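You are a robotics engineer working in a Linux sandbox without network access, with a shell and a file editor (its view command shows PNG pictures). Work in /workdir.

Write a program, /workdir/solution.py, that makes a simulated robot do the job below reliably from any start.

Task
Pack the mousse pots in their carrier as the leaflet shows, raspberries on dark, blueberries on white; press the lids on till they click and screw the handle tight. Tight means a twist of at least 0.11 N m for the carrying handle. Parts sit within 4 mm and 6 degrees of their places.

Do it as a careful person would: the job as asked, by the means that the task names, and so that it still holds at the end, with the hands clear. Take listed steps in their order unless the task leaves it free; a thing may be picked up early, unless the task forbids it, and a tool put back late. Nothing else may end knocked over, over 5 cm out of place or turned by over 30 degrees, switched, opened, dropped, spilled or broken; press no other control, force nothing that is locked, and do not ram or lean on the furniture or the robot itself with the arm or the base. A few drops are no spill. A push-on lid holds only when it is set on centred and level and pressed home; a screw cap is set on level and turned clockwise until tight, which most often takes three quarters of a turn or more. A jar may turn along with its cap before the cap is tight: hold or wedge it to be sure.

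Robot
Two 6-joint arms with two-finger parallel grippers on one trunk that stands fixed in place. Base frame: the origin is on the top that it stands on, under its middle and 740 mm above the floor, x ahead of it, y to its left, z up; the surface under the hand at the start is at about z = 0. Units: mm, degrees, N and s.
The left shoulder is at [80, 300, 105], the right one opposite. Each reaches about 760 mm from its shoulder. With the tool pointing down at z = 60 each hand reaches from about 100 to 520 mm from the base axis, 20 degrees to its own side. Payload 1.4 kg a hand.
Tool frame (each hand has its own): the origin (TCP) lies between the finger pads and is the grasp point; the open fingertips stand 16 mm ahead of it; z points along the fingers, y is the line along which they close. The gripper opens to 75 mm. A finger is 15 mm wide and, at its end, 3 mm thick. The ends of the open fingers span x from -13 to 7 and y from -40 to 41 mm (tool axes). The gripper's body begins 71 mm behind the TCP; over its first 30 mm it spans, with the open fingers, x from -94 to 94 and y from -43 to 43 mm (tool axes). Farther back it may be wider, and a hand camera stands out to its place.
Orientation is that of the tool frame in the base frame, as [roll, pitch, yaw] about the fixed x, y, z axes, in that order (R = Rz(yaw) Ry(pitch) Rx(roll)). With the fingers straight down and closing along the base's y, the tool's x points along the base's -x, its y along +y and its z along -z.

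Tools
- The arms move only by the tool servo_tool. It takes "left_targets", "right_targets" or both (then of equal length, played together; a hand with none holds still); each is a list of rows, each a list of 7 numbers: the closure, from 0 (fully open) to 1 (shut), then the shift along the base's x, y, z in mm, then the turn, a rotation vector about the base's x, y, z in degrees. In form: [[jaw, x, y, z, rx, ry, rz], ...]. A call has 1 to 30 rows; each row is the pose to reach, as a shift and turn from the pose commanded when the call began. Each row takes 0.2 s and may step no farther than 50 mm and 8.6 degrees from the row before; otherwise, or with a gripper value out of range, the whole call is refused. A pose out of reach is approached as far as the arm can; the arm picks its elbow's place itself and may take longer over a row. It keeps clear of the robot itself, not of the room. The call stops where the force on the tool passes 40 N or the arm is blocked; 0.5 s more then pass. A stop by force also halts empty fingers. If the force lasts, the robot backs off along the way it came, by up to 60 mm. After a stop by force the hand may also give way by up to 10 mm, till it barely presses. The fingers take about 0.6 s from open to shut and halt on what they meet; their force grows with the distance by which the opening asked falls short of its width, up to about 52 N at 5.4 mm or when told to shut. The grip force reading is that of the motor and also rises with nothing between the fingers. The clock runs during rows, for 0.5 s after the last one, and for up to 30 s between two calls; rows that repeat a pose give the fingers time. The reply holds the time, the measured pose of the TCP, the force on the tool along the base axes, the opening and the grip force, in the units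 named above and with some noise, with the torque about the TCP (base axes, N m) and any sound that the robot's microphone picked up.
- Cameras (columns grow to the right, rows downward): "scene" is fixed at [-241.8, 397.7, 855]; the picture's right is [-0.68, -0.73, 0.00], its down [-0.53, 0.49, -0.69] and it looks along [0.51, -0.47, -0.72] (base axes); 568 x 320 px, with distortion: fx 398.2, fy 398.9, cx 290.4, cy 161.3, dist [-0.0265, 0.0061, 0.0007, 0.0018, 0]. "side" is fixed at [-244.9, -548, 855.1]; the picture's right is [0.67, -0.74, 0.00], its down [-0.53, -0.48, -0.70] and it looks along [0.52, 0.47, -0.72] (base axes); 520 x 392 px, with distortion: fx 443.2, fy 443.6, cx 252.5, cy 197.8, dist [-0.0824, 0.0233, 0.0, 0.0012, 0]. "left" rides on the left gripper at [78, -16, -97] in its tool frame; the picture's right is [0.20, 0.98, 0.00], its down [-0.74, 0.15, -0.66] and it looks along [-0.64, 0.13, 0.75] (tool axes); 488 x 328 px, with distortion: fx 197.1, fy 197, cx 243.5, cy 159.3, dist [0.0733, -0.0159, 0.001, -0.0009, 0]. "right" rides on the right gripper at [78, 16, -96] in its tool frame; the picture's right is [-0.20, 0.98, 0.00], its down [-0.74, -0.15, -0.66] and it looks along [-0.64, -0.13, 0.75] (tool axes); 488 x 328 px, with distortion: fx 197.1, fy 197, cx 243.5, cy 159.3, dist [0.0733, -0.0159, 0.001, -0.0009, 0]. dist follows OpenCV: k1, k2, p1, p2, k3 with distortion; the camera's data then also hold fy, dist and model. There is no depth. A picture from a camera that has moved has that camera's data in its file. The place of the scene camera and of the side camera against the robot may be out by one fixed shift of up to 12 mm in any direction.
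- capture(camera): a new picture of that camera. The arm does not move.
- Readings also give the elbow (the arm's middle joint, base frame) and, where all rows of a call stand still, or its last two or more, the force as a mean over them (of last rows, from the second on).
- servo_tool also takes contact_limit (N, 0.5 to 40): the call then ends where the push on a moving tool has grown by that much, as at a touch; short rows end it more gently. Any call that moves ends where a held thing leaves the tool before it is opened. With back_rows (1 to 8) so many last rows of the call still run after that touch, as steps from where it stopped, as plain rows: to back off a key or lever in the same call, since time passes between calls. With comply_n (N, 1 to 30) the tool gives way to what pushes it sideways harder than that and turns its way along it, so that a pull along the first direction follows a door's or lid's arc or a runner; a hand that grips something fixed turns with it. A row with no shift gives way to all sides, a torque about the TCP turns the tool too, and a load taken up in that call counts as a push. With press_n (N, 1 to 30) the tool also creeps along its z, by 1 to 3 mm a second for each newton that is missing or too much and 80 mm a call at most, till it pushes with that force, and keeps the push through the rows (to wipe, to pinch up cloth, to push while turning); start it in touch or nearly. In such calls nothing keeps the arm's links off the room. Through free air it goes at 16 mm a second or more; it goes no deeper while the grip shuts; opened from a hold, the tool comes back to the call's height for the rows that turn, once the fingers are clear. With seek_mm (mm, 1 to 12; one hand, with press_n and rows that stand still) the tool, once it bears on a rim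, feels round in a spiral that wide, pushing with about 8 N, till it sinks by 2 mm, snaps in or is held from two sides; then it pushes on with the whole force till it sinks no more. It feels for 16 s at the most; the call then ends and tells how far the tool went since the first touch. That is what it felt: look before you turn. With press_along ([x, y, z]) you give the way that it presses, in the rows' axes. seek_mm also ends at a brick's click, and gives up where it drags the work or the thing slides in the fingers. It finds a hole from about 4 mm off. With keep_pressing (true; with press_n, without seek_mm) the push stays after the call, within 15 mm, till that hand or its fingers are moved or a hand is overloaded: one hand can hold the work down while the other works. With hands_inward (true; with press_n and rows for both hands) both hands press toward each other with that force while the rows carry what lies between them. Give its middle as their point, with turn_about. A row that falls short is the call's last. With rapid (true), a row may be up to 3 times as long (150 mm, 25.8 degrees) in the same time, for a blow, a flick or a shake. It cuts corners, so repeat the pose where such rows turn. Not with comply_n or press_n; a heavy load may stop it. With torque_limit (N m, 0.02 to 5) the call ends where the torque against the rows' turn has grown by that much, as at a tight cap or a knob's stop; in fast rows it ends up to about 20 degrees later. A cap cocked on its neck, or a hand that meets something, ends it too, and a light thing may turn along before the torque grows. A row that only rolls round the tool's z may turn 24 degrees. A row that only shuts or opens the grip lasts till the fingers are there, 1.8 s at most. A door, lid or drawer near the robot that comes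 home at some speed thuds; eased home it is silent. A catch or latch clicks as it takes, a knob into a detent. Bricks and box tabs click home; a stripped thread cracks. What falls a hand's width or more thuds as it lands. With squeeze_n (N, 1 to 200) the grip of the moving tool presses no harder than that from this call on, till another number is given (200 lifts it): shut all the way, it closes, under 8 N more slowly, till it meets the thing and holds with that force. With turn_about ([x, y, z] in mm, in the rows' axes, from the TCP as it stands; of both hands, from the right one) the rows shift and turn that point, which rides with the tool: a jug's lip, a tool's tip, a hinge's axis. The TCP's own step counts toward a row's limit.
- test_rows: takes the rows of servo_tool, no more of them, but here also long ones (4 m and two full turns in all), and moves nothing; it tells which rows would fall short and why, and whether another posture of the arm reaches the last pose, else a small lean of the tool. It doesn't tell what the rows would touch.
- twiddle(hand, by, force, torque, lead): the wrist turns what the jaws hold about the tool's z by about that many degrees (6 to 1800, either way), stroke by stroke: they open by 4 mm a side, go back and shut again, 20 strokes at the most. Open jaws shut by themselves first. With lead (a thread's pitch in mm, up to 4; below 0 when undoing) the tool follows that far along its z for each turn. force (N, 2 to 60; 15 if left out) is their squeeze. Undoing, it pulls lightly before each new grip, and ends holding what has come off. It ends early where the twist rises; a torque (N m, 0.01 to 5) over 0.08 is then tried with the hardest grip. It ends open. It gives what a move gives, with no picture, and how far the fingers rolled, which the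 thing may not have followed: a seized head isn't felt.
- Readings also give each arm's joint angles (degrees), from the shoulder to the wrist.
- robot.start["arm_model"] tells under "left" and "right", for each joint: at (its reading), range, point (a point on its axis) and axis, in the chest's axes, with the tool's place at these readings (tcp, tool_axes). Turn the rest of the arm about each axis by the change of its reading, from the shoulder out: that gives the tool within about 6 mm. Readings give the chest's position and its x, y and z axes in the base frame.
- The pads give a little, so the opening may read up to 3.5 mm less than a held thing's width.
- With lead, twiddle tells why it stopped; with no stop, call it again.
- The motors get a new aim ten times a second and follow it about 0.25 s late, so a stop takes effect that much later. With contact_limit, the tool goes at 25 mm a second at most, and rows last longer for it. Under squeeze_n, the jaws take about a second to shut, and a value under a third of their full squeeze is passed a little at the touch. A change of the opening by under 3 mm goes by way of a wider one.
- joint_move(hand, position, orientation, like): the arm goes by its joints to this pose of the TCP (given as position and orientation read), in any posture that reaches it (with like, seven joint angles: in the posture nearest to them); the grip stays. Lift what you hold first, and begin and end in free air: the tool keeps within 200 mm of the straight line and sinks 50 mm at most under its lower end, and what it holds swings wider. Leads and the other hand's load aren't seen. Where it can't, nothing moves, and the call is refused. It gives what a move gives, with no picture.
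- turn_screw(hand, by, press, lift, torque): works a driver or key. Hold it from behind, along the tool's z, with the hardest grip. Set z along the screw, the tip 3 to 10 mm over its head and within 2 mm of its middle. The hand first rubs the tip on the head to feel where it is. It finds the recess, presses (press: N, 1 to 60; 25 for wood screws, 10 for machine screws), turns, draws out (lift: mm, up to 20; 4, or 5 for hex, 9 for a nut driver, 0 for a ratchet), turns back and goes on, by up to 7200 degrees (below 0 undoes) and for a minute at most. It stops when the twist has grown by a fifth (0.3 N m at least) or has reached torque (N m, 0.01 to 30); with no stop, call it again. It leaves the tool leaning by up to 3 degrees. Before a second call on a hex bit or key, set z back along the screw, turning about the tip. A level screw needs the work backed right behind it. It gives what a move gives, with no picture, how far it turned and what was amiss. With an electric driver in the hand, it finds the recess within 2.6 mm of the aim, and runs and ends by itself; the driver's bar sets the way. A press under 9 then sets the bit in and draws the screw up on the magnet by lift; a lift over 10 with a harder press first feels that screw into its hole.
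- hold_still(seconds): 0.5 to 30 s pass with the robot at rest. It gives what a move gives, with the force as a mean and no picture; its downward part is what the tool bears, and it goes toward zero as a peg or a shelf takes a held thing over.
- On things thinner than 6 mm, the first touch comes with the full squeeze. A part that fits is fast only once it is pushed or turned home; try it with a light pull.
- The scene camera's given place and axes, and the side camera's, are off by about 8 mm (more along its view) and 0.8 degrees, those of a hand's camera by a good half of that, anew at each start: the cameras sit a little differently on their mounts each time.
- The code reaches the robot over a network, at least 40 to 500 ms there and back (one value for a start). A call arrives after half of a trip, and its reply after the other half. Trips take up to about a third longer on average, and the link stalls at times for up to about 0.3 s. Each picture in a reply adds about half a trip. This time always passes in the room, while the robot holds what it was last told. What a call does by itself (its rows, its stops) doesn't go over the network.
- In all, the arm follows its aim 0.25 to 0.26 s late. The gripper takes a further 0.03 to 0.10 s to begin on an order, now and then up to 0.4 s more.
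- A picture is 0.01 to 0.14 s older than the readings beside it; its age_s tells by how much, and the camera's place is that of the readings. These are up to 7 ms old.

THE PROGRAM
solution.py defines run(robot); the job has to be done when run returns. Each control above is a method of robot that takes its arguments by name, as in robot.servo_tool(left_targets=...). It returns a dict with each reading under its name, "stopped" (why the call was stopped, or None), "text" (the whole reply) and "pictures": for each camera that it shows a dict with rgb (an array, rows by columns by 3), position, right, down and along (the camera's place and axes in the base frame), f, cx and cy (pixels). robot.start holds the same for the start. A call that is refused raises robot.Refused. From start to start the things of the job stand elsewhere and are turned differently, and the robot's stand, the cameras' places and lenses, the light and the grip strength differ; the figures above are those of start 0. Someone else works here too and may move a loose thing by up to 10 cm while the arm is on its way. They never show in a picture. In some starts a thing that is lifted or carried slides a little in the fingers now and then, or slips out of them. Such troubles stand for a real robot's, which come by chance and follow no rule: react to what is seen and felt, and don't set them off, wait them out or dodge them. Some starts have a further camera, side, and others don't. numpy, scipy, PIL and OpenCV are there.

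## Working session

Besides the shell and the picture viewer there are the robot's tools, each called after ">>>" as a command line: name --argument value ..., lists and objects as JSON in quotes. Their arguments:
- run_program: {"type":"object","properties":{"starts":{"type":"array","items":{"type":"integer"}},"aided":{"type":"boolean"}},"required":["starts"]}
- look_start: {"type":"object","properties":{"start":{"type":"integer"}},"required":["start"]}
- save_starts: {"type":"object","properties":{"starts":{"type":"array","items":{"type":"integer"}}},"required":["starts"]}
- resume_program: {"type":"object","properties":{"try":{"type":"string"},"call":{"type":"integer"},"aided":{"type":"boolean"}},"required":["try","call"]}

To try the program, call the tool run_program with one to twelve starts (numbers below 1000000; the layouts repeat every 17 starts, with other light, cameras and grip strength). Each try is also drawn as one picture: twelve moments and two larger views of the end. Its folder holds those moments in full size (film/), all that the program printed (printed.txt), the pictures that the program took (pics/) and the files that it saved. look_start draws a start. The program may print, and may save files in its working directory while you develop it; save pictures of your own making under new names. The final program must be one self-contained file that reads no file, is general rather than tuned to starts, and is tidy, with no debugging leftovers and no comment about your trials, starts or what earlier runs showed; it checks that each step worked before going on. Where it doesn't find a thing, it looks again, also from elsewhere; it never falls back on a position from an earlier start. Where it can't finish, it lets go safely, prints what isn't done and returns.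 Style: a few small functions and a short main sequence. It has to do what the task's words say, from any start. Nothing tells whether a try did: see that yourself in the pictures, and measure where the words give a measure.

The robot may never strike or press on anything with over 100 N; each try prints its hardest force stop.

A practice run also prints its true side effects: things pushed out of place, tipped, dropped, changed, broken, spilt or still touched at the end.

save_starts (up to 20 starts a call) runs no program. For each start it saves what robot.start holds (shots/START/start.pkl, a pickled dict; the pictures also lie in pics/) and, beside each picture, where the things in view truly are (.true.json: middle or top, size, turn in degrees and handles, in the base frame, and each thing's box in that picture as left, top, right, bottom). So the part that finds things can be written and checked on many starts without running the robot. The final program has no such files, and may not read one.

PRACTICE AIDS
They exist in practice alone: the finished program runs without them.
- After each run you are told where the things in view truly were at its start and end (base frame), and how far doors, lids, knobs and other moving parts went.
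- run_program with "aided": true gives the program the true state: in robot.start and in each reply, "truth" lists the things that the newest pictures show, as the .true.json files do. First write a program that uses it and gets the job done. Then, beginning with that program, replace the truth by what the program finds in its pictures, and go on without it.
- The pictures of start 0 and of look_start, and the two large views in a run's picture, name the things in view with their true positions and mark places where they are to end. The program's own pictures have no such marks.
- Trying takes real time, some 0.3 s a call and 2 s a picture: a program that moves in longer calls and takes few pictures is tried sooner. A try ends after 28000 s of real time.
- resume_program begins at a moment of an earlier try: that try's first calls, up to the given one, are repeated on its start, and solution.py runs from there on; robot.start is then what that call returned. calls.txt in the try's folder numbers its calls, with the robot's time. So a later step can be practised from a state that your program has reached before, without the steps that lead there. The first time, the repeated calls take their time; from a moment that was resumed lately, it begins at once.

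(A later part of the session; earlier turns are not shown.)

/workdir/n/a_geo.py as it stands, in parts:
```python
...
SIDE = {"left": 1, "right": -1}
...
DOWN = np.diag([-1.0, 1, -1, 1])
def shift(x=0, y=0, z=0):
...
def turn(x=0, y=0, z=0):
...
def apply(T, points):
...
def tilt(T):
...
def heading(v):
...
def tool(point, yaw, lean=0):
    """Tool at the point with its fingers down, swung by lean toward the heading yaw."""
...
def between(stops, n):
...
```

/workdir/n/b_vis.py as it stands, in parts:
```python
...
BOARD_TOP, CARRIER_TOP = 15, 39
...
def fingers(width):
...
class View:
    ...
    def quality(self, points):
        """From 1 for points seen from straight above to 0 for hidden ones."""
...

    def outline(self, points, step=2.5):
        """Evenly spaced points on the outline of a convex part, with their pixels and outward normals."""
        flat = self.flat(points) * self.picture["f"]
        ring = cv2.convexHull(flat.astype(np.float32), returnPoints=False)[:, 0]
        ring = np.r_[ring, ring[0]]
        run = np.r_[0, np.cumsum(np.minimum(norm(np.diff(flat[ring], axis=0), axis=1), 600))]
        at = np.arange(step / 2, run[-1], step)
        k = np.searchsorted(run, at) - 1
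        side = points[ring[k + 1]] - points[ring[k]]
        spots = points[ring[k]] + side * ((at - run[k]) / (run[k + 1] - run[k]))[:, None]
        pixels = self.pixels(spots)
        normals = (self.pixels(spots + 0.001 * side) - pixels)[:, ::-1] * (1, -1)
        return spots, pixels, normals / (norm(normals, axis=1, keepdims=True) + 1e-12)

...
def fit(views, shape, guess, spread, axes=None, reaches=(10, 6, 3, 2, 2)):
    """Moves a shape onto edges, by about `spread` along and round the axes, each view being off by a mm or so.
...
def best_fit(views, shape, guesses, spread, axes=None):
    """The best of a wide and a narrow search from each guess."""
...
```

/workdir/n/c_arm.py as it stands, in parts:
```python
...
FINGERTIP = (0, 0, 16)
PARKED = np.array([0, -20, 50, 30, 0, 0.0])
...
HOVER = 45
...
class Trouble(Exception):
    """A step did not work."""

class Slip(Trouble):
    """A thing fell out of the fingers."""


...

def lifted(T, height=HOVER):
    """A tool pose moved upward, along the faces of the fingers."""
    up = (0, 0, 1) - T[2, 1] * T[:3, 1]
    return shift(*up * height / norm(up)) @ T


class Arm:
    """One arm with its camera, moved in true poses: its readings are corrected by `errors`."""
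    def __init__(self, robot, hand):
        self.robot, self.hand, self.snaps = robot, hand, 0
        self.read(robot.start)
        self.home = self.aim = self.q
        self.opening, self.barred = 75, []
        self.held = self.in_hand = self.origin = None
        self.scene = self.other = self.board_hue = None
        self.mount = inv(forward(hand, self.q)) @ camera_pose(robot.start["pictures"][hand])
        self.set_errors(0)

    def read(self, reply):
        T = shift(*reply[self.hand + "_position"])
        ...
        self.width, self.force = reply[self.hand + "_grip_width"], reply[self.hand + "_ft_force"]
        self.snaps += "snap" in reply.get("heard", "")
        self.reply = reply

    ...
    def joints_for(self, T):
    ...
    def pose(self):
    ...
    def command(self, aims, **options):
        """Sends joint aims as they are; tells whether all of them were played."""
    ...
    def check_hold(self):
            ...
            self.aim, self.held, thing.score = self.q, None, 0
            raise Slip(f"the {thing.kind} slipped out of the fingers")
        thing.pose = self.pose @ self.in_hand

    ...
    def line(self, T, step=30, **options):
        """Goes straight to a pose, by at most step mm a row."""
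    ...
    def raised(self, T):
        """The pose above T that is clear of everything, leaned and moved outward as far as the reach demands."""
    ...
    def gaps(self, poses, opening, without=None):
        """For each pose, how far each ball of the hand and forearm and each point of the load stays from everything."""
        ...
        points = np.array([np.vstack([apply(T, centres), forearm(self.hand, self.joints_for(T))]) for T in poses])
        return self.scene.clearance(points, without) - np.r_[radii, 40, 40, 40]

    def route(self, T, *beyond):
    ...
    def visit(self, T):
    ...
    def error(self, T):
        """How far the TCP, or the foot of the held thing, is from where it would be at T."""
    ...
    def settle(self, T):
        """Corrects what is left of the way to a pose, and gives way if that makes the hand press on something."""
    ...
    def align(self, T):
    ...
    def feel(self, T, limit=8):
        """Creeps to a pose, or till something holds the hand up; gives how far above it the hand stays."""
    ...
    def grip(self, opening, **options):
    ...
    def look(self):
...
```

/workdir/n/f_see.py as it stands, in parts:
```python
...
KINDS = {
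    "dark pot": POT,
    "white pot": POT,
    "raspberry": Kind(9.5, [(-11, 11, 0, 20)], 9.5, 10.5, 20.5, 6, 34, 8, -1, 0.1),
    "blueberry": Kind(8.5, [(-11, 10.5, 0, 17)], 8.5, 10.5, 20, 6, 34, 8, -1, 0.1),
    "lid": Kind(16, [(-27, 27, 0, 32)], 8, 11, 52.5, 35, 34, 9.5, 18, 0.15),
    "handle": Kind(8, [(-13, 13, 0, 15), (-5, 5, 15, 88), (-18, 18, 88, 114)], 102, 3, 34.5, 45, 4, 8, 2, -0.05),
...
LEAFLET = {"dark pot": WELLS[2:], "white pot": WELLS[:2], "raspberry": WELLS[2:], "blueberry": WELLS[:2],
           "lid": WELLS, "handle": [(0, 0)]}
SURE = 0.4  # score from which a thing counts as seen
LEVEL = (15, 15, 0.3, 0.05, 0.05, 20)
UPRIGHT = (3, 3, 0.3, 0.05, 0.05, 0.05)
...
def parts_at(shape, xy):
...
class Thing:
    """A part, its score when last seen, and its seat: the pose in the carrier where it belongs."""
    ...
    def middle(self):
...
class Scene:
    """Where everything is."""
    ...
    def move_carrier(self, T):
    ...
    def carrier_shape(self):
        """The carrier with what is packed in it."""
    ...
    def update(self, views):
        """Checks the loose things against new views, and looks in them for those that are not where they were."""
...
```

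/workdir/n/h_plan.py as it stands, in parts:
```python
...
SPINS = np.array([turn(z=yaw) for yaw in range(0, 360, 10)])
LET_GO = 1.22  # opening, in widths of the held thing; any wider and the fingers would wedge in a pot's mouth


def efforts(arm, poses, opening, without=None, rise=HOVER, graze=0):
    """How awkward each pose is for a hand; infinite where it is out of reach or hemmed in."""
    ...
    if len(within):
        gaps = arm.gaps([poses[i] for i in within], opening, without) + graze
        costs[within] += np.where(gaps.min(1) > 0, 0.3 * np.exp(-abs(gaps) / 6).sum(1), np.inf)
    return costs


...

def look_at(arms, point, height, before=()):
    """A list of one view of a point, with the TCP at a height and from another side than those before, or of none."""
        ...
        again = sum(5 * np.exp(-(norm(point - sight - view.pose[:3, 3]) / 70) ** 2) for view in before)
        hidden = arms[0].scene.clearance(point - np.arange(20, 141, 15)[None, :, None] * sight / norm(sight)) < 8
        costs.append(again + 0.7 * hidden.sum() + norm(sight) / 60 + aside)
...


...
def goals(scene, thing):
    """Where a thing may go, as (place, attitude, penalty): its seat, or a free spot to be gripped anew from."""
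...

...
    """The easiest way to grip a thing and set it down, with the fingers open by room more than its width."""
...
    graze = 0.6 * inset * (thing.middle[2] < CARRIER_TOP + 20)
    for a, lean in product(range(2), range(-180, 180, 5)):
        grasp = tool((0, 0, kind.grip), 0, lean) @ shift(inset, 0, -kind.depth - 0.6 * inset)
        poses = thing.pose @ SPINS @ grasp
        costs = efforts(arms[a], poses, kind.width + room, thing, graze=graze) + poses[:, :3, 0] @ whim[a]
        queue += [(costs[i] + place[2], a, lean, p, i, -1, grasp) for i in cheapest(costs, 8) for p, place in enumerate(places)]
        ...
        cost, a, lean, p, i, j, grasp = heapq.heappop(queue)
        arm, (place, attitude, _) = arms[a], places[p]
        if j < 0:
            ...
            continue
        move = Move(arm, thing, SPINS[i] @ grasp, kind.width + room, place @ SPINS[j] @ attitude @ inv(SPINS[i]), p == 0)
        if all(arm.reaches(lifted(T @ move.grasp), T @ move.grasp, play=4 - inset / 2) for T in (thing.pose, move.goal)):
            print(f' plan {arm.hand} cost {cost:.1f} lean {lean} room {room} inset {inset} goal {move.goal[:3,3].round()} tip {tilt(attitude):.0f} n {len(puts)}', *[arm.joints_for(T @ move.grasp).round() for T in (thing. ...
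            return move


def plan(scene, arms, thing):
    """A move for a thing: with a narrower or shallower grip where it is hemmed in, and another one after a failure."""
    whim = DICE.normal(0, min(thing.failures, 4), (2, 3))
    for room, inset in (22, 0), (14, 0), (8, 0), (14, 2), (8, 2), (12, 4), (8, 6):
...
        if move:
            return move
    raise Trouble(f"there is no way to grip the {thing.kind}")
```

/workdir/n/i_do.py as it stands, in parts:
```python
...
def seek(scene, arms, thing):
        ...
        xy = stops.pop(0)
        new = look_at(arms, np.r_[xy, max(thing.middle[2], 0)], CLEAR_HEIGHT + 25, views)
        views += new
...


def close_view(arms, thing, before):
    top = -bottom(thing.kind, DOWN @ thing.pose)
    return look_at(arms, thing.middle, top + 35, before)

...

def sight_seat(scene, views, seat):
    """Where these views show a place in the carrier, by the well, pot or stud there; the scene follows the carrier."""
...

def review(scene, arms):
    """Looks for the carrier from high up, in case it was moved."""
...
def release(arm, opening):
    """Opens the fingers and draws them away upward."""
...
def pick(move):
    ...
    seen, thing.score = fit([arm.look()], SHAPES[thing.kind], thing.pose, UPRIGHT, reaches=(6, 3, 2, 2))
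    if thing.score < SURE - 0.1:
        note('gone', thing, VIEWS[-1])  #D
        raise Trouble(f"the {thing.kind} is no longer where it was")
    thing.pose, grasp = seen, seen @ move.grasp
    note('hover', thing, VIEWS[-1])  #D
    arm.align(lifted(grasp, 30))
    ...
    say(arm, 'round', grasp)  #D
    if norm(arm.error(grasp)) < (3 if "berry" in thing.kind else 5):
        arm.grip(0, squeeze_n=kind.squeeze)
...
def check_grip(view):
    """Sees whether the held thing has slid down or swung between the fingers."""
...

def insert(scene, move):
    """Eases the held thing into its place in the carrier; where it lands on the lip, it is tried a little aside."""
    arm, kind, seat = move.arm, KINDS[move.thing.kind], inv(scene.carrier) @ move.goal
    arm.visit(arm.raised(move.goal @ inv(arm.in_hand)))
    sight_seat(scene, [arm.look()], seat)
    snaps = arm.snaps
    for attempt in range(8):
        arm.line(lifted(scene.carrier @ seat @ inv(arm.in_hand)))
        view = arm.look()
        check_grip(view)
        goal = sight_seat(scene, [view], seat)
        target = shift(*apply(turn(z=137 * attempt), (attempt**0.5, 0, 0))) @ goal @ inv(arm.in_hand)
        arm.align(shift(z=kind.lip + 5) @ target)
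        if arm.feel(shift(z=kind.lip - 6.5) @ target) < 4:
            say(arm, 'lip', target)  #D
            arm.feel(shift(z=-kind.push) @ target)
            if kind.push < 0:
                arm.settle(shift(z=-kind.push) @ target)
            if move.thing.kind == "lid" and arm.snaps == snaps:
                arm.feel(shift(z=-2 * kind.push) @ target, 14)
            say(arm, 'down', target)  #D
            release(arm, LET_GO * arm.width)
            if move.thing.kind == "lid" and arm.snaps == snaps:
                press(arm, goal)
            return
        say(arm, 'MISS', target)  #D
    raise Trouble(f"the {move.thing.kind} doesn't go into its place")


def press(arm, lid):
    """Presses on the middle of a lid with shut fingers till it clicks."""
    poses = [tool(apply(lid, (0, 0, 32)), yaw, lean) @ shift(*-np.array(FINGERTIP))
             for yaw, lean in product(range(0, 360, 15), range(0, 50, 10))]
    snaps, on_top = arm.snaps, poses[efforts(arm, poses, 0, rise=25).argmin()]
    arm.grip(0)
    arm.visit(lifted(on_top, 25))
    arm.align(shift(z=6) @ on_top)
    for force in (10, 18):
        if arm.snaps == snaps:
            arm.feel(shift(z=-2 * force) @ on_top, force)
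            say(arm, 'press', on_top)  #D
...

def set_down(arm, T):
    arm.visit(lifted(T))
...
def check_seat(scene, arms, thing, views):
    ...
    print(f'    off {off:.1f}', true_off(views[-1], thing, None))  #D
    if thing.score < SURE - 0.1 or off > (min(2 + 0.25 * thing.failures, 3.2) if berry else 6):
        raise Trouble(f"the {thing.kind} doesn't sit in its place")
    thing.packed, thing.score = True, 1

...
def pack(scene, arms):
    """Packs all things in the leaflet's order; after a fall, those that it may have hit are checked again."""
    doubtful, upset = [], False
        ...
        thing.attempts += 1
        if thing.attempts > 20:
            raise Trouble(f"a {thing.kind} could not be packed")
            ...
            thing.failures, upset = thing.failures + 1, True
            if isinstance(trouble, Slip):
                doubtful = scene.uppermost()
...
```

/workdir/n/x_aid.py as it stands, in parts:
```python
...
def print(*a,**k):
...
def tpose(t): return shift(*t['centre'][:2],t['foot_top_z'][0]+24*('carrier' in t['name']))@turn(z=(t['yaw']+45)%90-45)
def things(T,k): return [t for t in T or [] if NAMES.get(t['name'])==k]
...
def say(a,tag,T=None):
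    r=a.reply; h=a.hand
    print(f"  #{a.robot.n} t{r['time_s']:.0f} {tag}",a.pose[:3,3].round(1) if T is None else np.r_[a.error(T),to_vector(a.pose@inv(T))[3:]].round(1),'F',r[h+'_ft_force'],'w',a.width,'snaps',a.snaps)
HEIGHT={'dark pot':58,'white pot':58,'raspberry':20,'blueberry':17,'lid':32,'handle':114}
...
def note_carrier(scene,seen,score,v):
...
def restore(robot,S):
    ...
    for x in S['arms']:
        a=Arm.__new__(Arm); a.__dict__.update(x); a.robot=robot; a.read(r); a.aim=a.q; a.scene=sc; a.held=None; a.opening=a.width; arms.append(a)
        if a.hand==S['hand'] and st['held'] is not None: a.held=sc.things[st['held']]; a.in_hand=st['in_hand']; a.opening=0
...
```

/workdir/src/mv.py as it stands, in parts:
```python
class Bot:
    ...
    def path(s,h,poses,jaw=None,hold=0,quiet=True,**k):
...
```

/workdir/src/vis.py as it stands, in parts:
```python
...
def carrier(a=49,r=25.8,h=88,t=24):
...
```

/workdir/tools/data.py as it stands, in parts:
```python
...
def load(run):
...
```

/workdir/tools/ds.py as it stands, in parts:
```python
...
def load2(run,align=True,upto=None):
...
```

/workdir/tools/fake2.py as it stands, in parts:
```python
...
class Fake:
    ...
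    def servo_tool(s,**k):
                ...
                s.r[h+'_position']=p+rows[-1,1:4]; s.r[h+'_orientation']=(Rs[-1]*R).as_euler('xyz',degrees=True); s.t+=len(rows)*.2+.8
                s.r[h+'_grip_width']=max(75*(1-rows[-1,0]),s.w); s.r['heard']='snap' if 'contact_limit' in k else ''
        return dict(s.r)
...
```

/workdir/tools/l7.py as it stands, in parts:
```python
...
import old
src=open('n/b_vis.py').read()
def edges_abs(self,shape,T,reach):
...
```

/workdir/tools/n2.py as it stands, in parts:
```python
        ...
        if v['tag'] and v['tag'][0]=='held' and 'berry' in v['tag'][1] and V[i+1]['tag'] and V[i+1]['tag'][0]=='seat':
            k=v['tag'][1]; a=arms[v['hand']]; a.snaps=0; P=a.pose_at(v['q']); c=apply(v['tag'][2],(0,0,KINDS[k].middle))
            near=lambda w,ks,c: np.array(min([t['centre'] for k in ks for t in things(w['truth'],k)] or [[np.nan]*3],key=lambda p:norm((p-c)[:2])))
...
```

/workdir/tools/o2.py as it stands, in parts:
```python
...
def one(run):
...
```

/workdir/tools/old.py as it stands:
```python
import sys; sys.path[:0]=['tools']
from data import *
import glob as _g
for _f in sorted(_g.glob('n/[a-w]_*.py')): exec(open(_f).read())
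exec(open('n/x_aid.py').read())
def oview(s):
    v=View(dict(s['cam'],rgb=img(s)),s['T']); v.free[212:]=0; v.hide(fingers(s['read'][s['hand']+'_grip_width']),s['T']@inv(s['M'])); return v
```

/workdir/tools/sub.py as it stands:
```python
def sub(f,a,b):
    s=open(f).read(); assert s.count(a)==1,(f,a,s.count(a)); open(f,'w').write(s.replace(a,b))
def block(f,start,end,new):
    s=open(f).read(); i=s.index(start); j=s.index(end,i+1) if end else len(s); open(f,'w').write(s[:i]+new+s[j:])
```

```bash
cd /workdir && export OMP_NUM_THREADS=1 OPENBLAS_NUM_THREADS=1 && rm -f v/a.png; cat > tools/o3.py <<'E'
exec(open('tools/o2.py').read().split('R=[f')[0])
for o in one('026_start9'): print(o[0],np.round(o[1:],1))
for run in [f'026_start{n}' for n in (8,9,11,12,14,15,16)]+[f'022_start{n}' for n in (0,1,5,7,10,13)]:
    d=pickle.load(open(f'runs/{run}/data.pkl','rb')); B=[t for t in d['truth'] if 'board' in t['name']][0]
    st=[s for s in d['views'] if s['state']][0]['state']
    print(run,'board err',(d['board'][:2,3]-B['centre'][:2]).round(1),round(heading(d['board'][:,0])-B['yaw']-90,1),'carrier err',(st['carrier']-tpose(things(d['truth'],'carrier')[0]))[:2,3].round(1))
run='026_start9'; V,arms,d=load2(run,align=False); C=pickle.load(open(f'runs/{run}/calls.pkl','rb')); a=arms['left']
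for n,c in enumerate(C):
    if c and n>880 and c[0]=='servo_tool' and c[2]['left_ft_force'][2]>3:
        a.read(c[2]); v=[v for v in V if v.n<n][-1]; off=apply(v.tag[2],(0,0,10))-(182,305,10)
        print(n,a.force,'lean',round(tilt(DOWN@a.pose)),'berry',apply(inv(a.pose),off+(182,305,10)).round(1),'corner',apply(inv(a.pose),off+(193,305,15)).round(1))
E
python3 tools/o3.py | head -40;  python3 tools/vw.py 026_start9:99,101,103,104,111 026_start14:107,108,109,110,111
```

```text
9 r l [177. 109.  10.] J3 135 own2 [ 0.5  2.  -0.7  1.5]
9 r r [359. -47.  83.] J3 75 own4 [ 0.3  0.7 -0.4  0.2]
9 r l [182. 305.  10.] J3 138 own4 [0.4 nan 0.1 nan]
026_start8 board err [0.1 0.2] -0.3 carrier err [0.8 0.8]
026_start9 board err [-1.  -0.3] -0.0 carrier err [-0.4 -1.3]
026_start11 board err [-0.8  0.1] -0.3 carrier err [-0.3  2.1]
026_start12 board err [-0.3  0.3] -0.1 carrier err [0.3 0.2]
026_start14 board err [-0.4  0.1] 0.0 carrier err [0.1 0.6]
026_start15 board err [0.4 0.1] -0.2 carrier err [ 1.  -0.2]
026_start16 board err [0.1 0.7] -0.1 carrier err [0.4 0.3]
022_start0 board err [-0.1  0.9] 0.1 carrier err [0.7 2.2]
022_start1 board err [ 0.4 -1.1] -0.1 carrier err [ 1.1 -1. ]
022_start5 board err [-1.5  0. ] 0.2 carrier err [-1.  -0.1]
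022_start7 board err [-0.9  0.1] 0.3 carrier err [0.5 0.3]
022_start10 board err [1.1 0.3] -0.3 carrier err [1.9 0.2]
022_start13 board err [-0.7 -1. ] -0.3 carrier err [ 0.3 -1.6]
953 [1.8, 0.6, 7.3] lean 21 berry [-6.1  0.  14.3] corner [-14.6   0.    5.7]
1018 [1.9, 0.1, 5.9] lean 20 berry [-3.  -0.1 17.3] corner [-11.6  -0.2   8.9]
1020 [1.3, 1.0, 5.6] lean 20 berry [-3.  -0.  17.2] corner [-11.7  -0.1   8.8]
1109 [-1.1, 0.4, 6.8] lean 5 berry [-5.4 -0.6 17.3] corner [-15.3  -6.1  13.1]
1351 [2.0, 0.3, 5.5] lean 20 berry [-4.3 -0.3 15.9] corner [-13.   -0.3   7.5]
1353 [1.3, 0.9, 7.4] lean 20 berry [-4.7  0.2 15.5] corner [-13.3   0.2   7.1]
1521 [-0.6, 1.2, 6.7] lean 4 berry [-6.4 -0.9 16.3] corner [-16.3  -6.4  12.1]
1617 [-1.7, 0.3, 10.7] lean 5 berry [-6.2 -0.7 17. ] corner [-16.   -6.2  12.8]
2138 [-0.2, -0.2, 6.5] lean 5 berry [-6.2 -1.4 16.2] corner [-16.   -6.9  12. ]
2293 [0.2, 0.7, 6.2] lean 5 berry [-6.5 -1.  16.2] corner [-16.4  -6.5  12. ]
2358 [2.4, 0.1, 7.1] lean 20 berry [-4.4  0.4 15.7] corner [-13.    0.3   7.2]
2360 [2.5, 0.7, 5.9] lean 20 berry [-4.4  0.1 15.7] corner [-13.    0.1   7.2]
```

View /workdir/v/a.png

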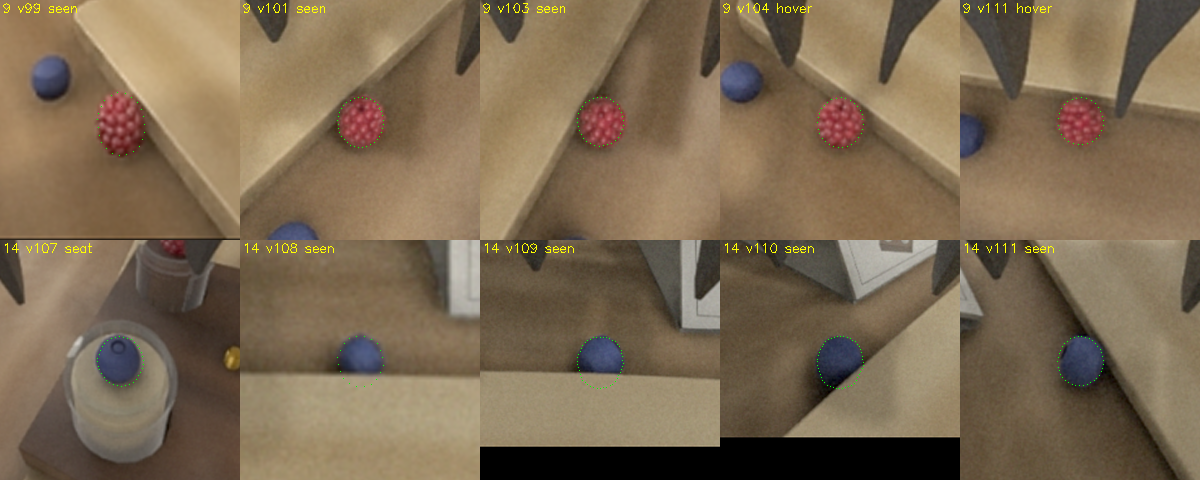

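```bash
cd /workdir && export OMP_NUM_THREADS=1 OPENBLAS_NUM_THREADS=1 && cat > /tmp/e.py <<'E'
import sys; sys.path.insert(0,'tools')
from sub import *
f='n/b_vis.py'
sub(f,'def outline(self, points, step=2.5):','def outline(self, points):')
sub(f,'''        at = np.arange(step / 2''','''        step = max(2.5, run[-1] / 800)
        at = np.arange(step / 2''')
f='n/c_arm.py'
block(f,'class Slip(','def lifted(','''class Mishap(Trouble):
    """A step went so wrong that packed things may have been knocked."""


def hand_balls(hand, openings):
    """Centres and radii of balls that cover the fingers at each opening, the gripper's body, the camera and the wrist."""
    edges = [[(6, 2.5, 14, 0), (5.7, 3.6, 5, 1), (5, 6, -14, 3), (3, 19, -49, 6), (3, 19, -66, 6)],
             [(-6.5, 2.5, 13.5, 0), (-12.5, 3, 5.5, 1), (-22, 4, -8, 3), (-37, 6, -29, 6), (-68, 12, -68, 12)]]
    finger = np.vstack([(0, 2.5, 16, 0), *(np.linspace(a, b, 3, False) for edge in edges for a, b in zip(edge, edge[1:]))])
    jaws = [(finger + (0, opening / 2, 0, 0)) * (1, side, 1, 1) for opening in np.atleast_1d(openings) for side in (1, -1)]
    body = [*product((-84, 0), range(-88, 89, 22), [-74], [14]), *product([-44], (-66, 0, 66), [-100], [40])]
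    rest = [(78, -16 * SIDE[hand], -97, 28), (40, 0, -105, 22), (-44, 0, -125, 45), (-44, 0, -170, 50)]
    balls = np.vstack([*jaws, body, rest])
    return balls[:, :3], balls[:, 3]


''')
sub(f,'raise Slip(','raise Mishap(')
f='n/h_plan.py'
sub(f,', rise=HOVER, graze=0)',', rise=HOVER)')
sub(f,'without) + graze\n','without)\n')
sub(f,'0.3 * np.exp(-abs(gaps) / 6).sum(1), np.inf)','0.2 * np.exp(-abs(gaps) / 6).sum(1) / np.size(opening), np.inf)')
sub(f,'def look_at(arms, point, height, before=()):','def look_at(arms, point, height, before, thing=None):')
sub(f,'np.arange(20, 141, 15)[None, :, None] * sight / norm(sight)) < 8','np.geomspace(9, 140, 12)[None, :, None] * sight / norm(sight), thing) < 8')
sub(f,'''    graze = 0.6 * inset * (thing.middle[2] < CARRIER_TOP + 20)
''','''    closing = kind.width + np.linspace(0, room, 3)
''')
sub(f,'shift(inset, 0, -kind.depth - 0.6 * inset)','shift(aside, 0, -kind.depth - short)')
sub(f,'kind.width + room, thing, graze=graze)','closing, thing)')
sub(f,'play=4 - inset / 2)','play=4 - short / 2)')
sub(f,'def easiest_move(scene, arms, thing, whim, room, inset):','def easiest_move(scene, arms, thing, whim, room, aside, short):')
sub(f,'''    """The easiest way to grip a thing and set it down, with the fingers open by room more than its width."""''','''    """The easiest way to grip a thing and set it down.

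    The fingers open by `room` more than its width, and close `aside` of and `short` of the usual place on it.
    """''')
sub(f,'inset {inset}','inset {aside},{short}')
sub(f,'''    for room, inset in (22, 0), (14, 0), (8, 0), (14, 2), (8, 2), (12, 4), (8, 6):
        move = easiest_move(scene, arms, thing, whim, room, inset)
        if move:
            return move
''','''    for grip in GRIPS:
        if move := easiest_move(scene, arms, thing, whim, *grip):
            return move
''')
sub(f,'''LET_GO =''','''GRIPS = [(22, 0, 0), (14, 0, 0), (12, 2, 1), (12, -2, 1), (8, 0, 1), (10, 4, 2.5), (10, -4, 2.5),
         (10, 0, 4.5), (8, 6, 4), (8, -6, 4), (8, 7, 5.5), (8, -6, 5.5), (10, 0, 7.5)]
LET_GO =''')
f='n/i_do.py'
sub(f,'CLEAR_HEIGHT + 25, views)','CLEAR_HEIGHT + 25, views, thing)')
sub(f,'top + 35, before)','top + 35, before, thing)')
sub(f,'''    if norm(arm.error(grasp)) < (3 if "berry" in thing.kind else 5):''','''    if norm(arm.error(grasp)) < 6:''')
sub(f,'isinstance(trouble, Slip)','isinstance(trouble, Mishap)')
sub(f,'after a fall, those that it may have hit are checked again','after a mishap, those that it may have knocked are checked again')
sub(f,'''        if thing.attempts > 20:''','''        if thing.failures > 6: thing.attempts = 99  #D
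        if thing.attempts > 20:''')
block(f,'def sight_seat(','def review(','''def sight_seat(scene, views, seat, least=-1):
    """Where these views show a place in the carrier, by the well, pot or stud there; the scene follows the carrier."""
    shape = scene.carrier_shape()
    seen, score = best_fit(views, shape, [scene.carrier], LEVEL)
    note_carrier(scene, seen, score, views[-1])  #D
    if score < SURE - 0.12:
        raise Trouble("the carrier is not where it was")
    scene.move_carrier(seen)
    seen, score = fit(views, parts_at(shape[1:], seat[:2, 3]), seen, UPRIGHT, reaches=(4, 2, 2))
    print(f'    local s{score:.2f}', (seen @ seat)[:3, 3], 'must' * (least > 0))  #D
    if score < least:
        raise Mishap("a place in the carrier is not as it should be")
    return seen @ seat


''')
block(f,'def insert(','def set_down(','''def insert(scene, move):
    """Eases the held thing into its place in the carrier; where it lands on the lip, it is tried a little aside."""
    arm, kind, seat = move.arm, KINDS[move.thing.kind], inv(scene.carrier) @ move.goal
    arm.visit(arm.raised(move.goal @ inv(arm.in_hand)))
    view = arm.look()
    if view.quality(move.goal[:3, 3]).item():
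        sight_seat(scene, [view], seat)
    for attempt in range(6):
        arm.line(lifted(scene.carrier @ seat @ inv(arm.in_hand)))
        view, arm.clicked = arm.look(), False
        check_grip(view)
        goal = sight_seat(scene, [view], seat, 0.08 if kind.seat > 10 else -1)
        target = shift(*apply(turn(z=137 * attempt), (1.2 * attempt**0.5, 0, 0))) @ goal @ inv(arm.in_hand)
        arm.align(shift(z=kind.lip + 5) @ target)
        if arm.feel(shift(z=kind.lip - 6.5) @ target) < 4 or arm.clicked:
            say(arm, 'lip', target)  #D
            if move.thing.kind == "lid":
                return press_on(arm, target, goal)
            arm.feel(shift(z=-kind.push) @ target)
            if kind.push < 0:
                arm.settle(shift(z=-kind.push) @ target)
            say(arm, 'down', target)  #D
            return release(arm, LET_GO * arm.width)
        say(arm, 'MISS', target)  #D
    raise Mishap(f"the {move.thing.kind} doesn't go into its place")


def push_till_click(arm, T):
    """Pushes down from T, harder by and by, and eases off slowly, for the carrier tips where it overhangs the board."""
    for depth in range(0, 41, 4):
        if not arm.clicked and arm.force[2] < 16:
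            arm.command(between([arm.aim, arm.joints_for(shift(z=-depth) @ T)], 4))
            say(arm, f'push {depth}', T)  #D
    arm.command(between([arm.aim, arm.joints_for(T)], 15))
    say(arm, 'down', T)  #D


def press_on(arm, T, lid):
    """Presses the held lid home and lets go; if it hasn't clicked, presses on its middle with shut fingers."""
    push_till_click(arm, T)
    release(arm, LET_GO * arm.width)
    if not arm.clicked:
        poses = [tool(apply(lid, (0, 0, 32)), yaw, lean) @ inv(shift(*FINGERTIP))
                 for yaw, lean in product(range(0, 360, 15), range(0, 50, 10))]
        on_top = poses[efforts(arm, poses, 0, rise=25).argmin()]
        arm.grip(0)
        arm.visit(lifted(on_top, 25))
        arm.align(shift(z=8) @ on_top)
        say(arm, 'PRESS', on_top)  #D
        push_till_click(arm, on_top)
        arm.line(lifted(on_top, 25), 15)
    if not arm.clicked:
        raise Trouble("a lid doesn't click")


''')
sub(f,'''    if thing.score < SURE - 0.1 or off > (min(2 + 0.25 * thing.failures, 3.2) if berry else 6):
        raise Trouble(f"the {thing.kind} doesn't sit in its place")
''','''    if thing.score < SURE - 0.1:
        raise Mishap(f"the {thing.kind} is not in its place")
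    if off > (min(2 + 0.25 * thing.failures, 3.2) if berry else 6):
        raise Trouble(f"the {thing.kind} sits off its place")
''')
f='n/c_arm.py'
sub(f,'self.robot, self.hand, self.snaps = robot, hand, 0','self.robot, self.hand, self.clicked = robot, hand, False')
sub(f,'self.snaps += "snap" in','self.clicked |= "snap" in')
sub('n/x_aid.py',"'snaps',a.snaps)","'clicked'*a.clicked)")
sub('n/x_aid.py',"a.robot=robot; a.read(r)","a.robot=robot; a.clicked=False; a.read(r)")
sub('n/f_see.py','34, 9.5, 18, 0.15)','34, 9.5, 0, 0.15)')
sub('tools/ds.py','a.__dict__.update(x);','a.__dict__.update(x); a.clicked=False;')
E
python3 /tmp/e.py; sed -i 's/a.snaps=0/a.clicked=False/' tools/n2.py; ./mk; cat > tools/pl.py <<'E'
# pl.py RUN:VIEW ... : plan from the state at a view
from ds import *
import time
class R:
    Refused=KeyError
    def test_rows(s,**k): return {'text':''}
def state(run,i):
    d=pickle.load(open(f'runs/{run}/data.pkl','rb')); st=d['views'][i]['state']; sc=Scene.__new__(Scene)
    sc.carrier,sc.board,sc.room,sc.things=st['carrier'],d['board'],d['room'].astype('f4'),[]
    for (k,P,s,seat),pl in zip(st['things'],sum(LEAFLET.values(),[])):
        t=Thing(k,pl); t.pose,t.score,t.packed=P,s,seat is not None; sc.things.append(t)
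    arms=[]
    for x in d['arms']: a=Arm.__new__(Arm); a.__dict__.update(x); a.robot=R(); a.scene=sc; a.held=None; a.q=a.aim=PARKED; arms.append(a)
    arms[0].other,arms[1].other=arms[::-1]
    return sc,arms
if __name__=='__main__':
  for a in sys.argv[1:]:
    run,i=a.split(':'); sc,arms=state(run,int(i)); th=[t for t in sc.things if not t.packed][0]; t0=time.time(); print(a,th.kind,th.middle.round(1),round(tilt(th.pose)))
    try: m=plan(sc,arms,th); T=th.pose@m.grasp; print('   yaw',round(heading(T[:,1])-90),'lean',round(tilt(DOWN@T)),'gap',m.arm.gaps([T],m.opening,th).min().round(1))
    except Trouble as e: print(e)
    print('   t',round(time.time()-t0,1))
E
python3 tools/pl.py 026_start9:104 026_start14:113 026_start15:89 026_start15:76 026_start11:135; grep -h "local s" runs/026_start{8,11,12,14,16}/log.txt runs/022*/log.txt -B1 | grep -A1 " held " | grep local | awk '{print substr($2,2)}' | sort -n | head -12 | xargs
```

```text
026_start9:104 raspberry [181.  304.7  10.5] 0
 plan left cost 6.2 lean -10 room 8 inset 6,4 goal [256.  52.  73.] tip 0 n 4 [  9.  -8. 138.  62.  -4.  -9.] [-38.  13.  99.  72. -13. -76.]
   yaw 20 lean 10 gap 0.7
   t 8.8
026_start14:113 blueberry [520.8 180.2  10.1] 72
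 plan left cost 34.2 lean 115 room 8 inset -6,5.5 goal [219. 151.  22.] tip 72 n 142 [ -2.  52.  59.  65. -44.  51.] [-37. -37. 157.  22.  -7.   7.]
   yaw -66 lean 47 gap 2.0
   t 3.6
026_start15:89 raspberry [288.6 -16.2  83.9] 0
 plan left cost 4.0 lean 15 room 8 inset 0,1 goal [285. -10.  73.] tip 0 n 6 [-54.  20.  86.  57.  -3.   4.] [-54.  18.  89.  56.  -1.  -5.]
   yaw -60 lean 15 gap 0.1
   t 5.8
026_start15:76 raspberry [499.  143.7  24.5] 0
 plan left cost 3.4 lean 20 room 22 inset 0,0 goal [284. -11.  73.] tip 0 n 8 [-20.  34.  80.  45.   2. -11.] [-55.  14.  96.  49.  -0.  -5.]
   yaw -10 lean 20 gap 4.4
   t 1.3
026_start11:135 handle [210.  -69.4 159.1] 1
 plan right cost 1.8 lean 35 room 22 inset 0,0 goal [214. -69.  43.] tip 0 n 4 [ 54. -13.  89.  72.   2.  -0.] [ 54. -20. 120.  48.   1.  -0.]
   yaw 53 lean 34 gap 82.0
   t 1.3
```

```bash
cd /workdir && export OMP_NUM_THREADS=1 OPENBLAS_NUM_THREADS=1 && cat > /tmp/e.py <<'E'
import sys; sys.path.insert(0,'tools')
from sub import *
f='n/h_plan.py'
sub(f,'def easiest_move(scene, arms, thing, whim,','def easiest_move(arms, thing, places, whim,')
sub(f,'kind, places, queue, puts = KINDS[thing.kind], list(goals(scene, thing)), [], {}','kind, queue, puts = KINDS[thing.kind], [], {}')
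sub(f,'(place, attitude, _) =','(place, attitude, penalty) =')
sub(f,', p == 0)',', not penalty)')
sub(f,'''    for grip in GRIPS:
        if move := easiest_move(scene, arms, thing, whim, *grip):
            return move
''','''    places = list(goals(scene, thing))
    for n, grip in enumerate(GRIPS):
        if n == 2 and "berry" in thing.kind:  # however it lies, it can be lifted clear like an upright one
            thing.pose = shift(*thing.middle) @ shift(z=-KINDS[thing.kind].middle)
        if move := easiest_move(arms, thing, places, whim, *grip):
            return move
''')
E
python3 /tmp/e.py; ./mk; python3 tools/pl.py 026_start14:113; cat runs/026_start{8,11,12,14,16}/log.txt runs/022*/log.txt | awk '/^STEP/{k=$2} / held /{h=1} /local/&&h{print substr($2,2),k; h=0}' | sort -n | head -24 | tr -d "(',"| xargs; W=170 ./lg 026_start11 13 | head -12; grep -h "axis\|plan.*tip [1-9]" runs/026_start{8,11}/log.txt | cut -c1-150
```

```text
026_start14:113 blueberry [520.8 180.2  10.1] 72
 plan left cost 12.6 lean 20 room 12 inset -2,1 goal [224. 144.  15.] tip 0 n 37 [-15.  43.  70.  52.   7. -16.] [-42. -13. 137.  39.   2.  -4.]
   yaw 0 lean 20 gap 1.7
   t 2.2
0.00 dark 0.00 dark 0.00 dark 0.00 dark 0.00 dark 0.00 handle 0.00 handle 0.00 handle 0.00 white 0.00 white 0.33 lid 0.38 lid 0.38 lid 0.39 dark 0.39 lid 0.40 lid 0.42 lid 0.43 lid 0.44 lid 0.44 lid 0.45 lid 0.45 lid 0.46 lid 0.47 lid
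STEP handle [0. 0.] 908
 v132 seen [ 334.9 -365.3 32.1] T88.0 s0.65 | err [-0.1 -0.3 1.1] T87
 plan right cost 9.9 lean 70 room 22 inset 0 goal [214. -69. 43.] tip 0 n 89 [-30. 35. 85. 75. 18. 19.] [ 37. -45. 153. 9. 35. -15.]
 v133 hover [ 333.5 -365.1 32.1] T88.0 s0.79 | err [-1.5 -0.1 1.1] T87
 #1000 t1431 PUSH [-1. -0.3 1.2 0. 0.1 0. ] F [2.4, -1.8, 6.0] w 56.0 snaps 4
 #1002 t1434 grip [ 3.1 -1.1 1.2 0.2 -0. 0.1] F [0.2, -0.3, 0.6] w 34.0 snaps 4
 v134 gripped [ 335.1 -363.9 32.5] T88.0 s0.79 | err [-0.9 0.1 1.5] T87
Traceback (most recent call last):
 File "solution.py", line 1371, in run
 pack(scene, arms)
 ~~~~^^^^^^^^^^^^^
 File "solution.py", line 1285, in pack
 plan left cost 25.5 lean 115 room 22 inset 0 goal [197. 142.  39.] tip 88 n 306 [-10.  43.  68.  41.   4. -14.] [-49. -18. 139.  31.  -2.  -3.]
```

```bash
cd /workdir && export OMP_NUM_THREADS=1 OPENBLAS_NUM_THREADS=1 && sed -i "s/s.r\['heard'\]='snap' if 'contact_limit' in k else ''/s.r['heard']='snap' if s.r[h+'_position'][2]<(85 if n%2 else 115) and s.w>52 and (n%2 or s.r[h+'_position'][2]>114) else ''/" tools/fake2.py && time (python3 tools/fake3.py 9 > /tmp/a16 2>&1 & python3 tools/fake3.py 14 > /tmp/a11 2>&1; wait; cat /tmp/a16 /tmp/a11 | cut -c1-260); grep -c PRESS /tmp/fk9/log.txt /tmp/fk14/log.txt
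```

```text
14 the handle doesn't get tight.
14 the handle doesn't get tight.
14 Stopped: the handle doesn't get tight. Not done: tightening the handle.
9 a pose is beyond the right arm's reach.
9 a pose is beyond the left arm's reach.
9 a pose is beyond the left arm's reach.
9 a pose is beyond the left arm's reach.
9 a pose is beyond the right arm's reach.
9 a pose is beyond the right arm's reach.
9 a pose is beyond the right arm's reach.
9 Stopped: a lid could not be packed. Not done: lid, lid, lid, lid, handle, tightening the handle.
/tmp/fk9/log.txt:0
/tmp/fk14/log.txt:0
real	2m42.439s
user	4m47.211s
sys	0m0.696s
```

```bash
cd /workdir && export OMP_NUM_THREADS=1 OPENBLAS_NUM_THREADS=1 && cat > /tmp/e.py <<'E'
import sys; sys.path.insert(0,'tools')
from sub import *
f='n/i_do.py'
sub(f,'def press_on(arm, T, lid):','def press_on(arm, T):')
sub(f,'press_on(arm, target, goal)','press_on(arm, target)')
sub(f,'''    push_till_click(arm, T)
    release''','''    lid, top = arm.held, apply(T @ arm.in_hand, (0, 0, 32))
    push_till_click(arm, T)
    release''')
sub(f,'''        poses = [tool(apply(lid, (0, 0, 32)), yaw, lean) @ inv(shift(*FINGERTIP))
                 for yaw, lean in product(range(0, 360, 15), range(0, 50, 10))]
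        on_top = poses[efforts(arm, poses, 0, rise=25).argmin()]''','''        poses = [tool(top, *way) @ inv(shift(*FINGERTIP)) for way in product(range(0, 360, 15), range(0, 50, 10))]
        on_top = poses[efforts(arm, poses, 0, lid, rise=25).argmin()]''')
E
python3 /tmp/e.py; ./mk; timeout 280 python3 tools/fake3.py 4 2>&1 | cut -c1-200; grep -c PRESS /tmp/fk4/log.txt
```

```text
9 a lid doesn't click.
9 a lid doesn't click.
10 a lid doesn't click.
10 a lid doesn't click.
10 a lid doesn't click.
10 a lid doesn't click.
10 a lid doesn't click.
10 a lid doesn't click.
10 a lid doesn't click.
10 Stopped: a lid could not be packed. Not done: lid, lid, lid, handle, tightening the handle.
10
```

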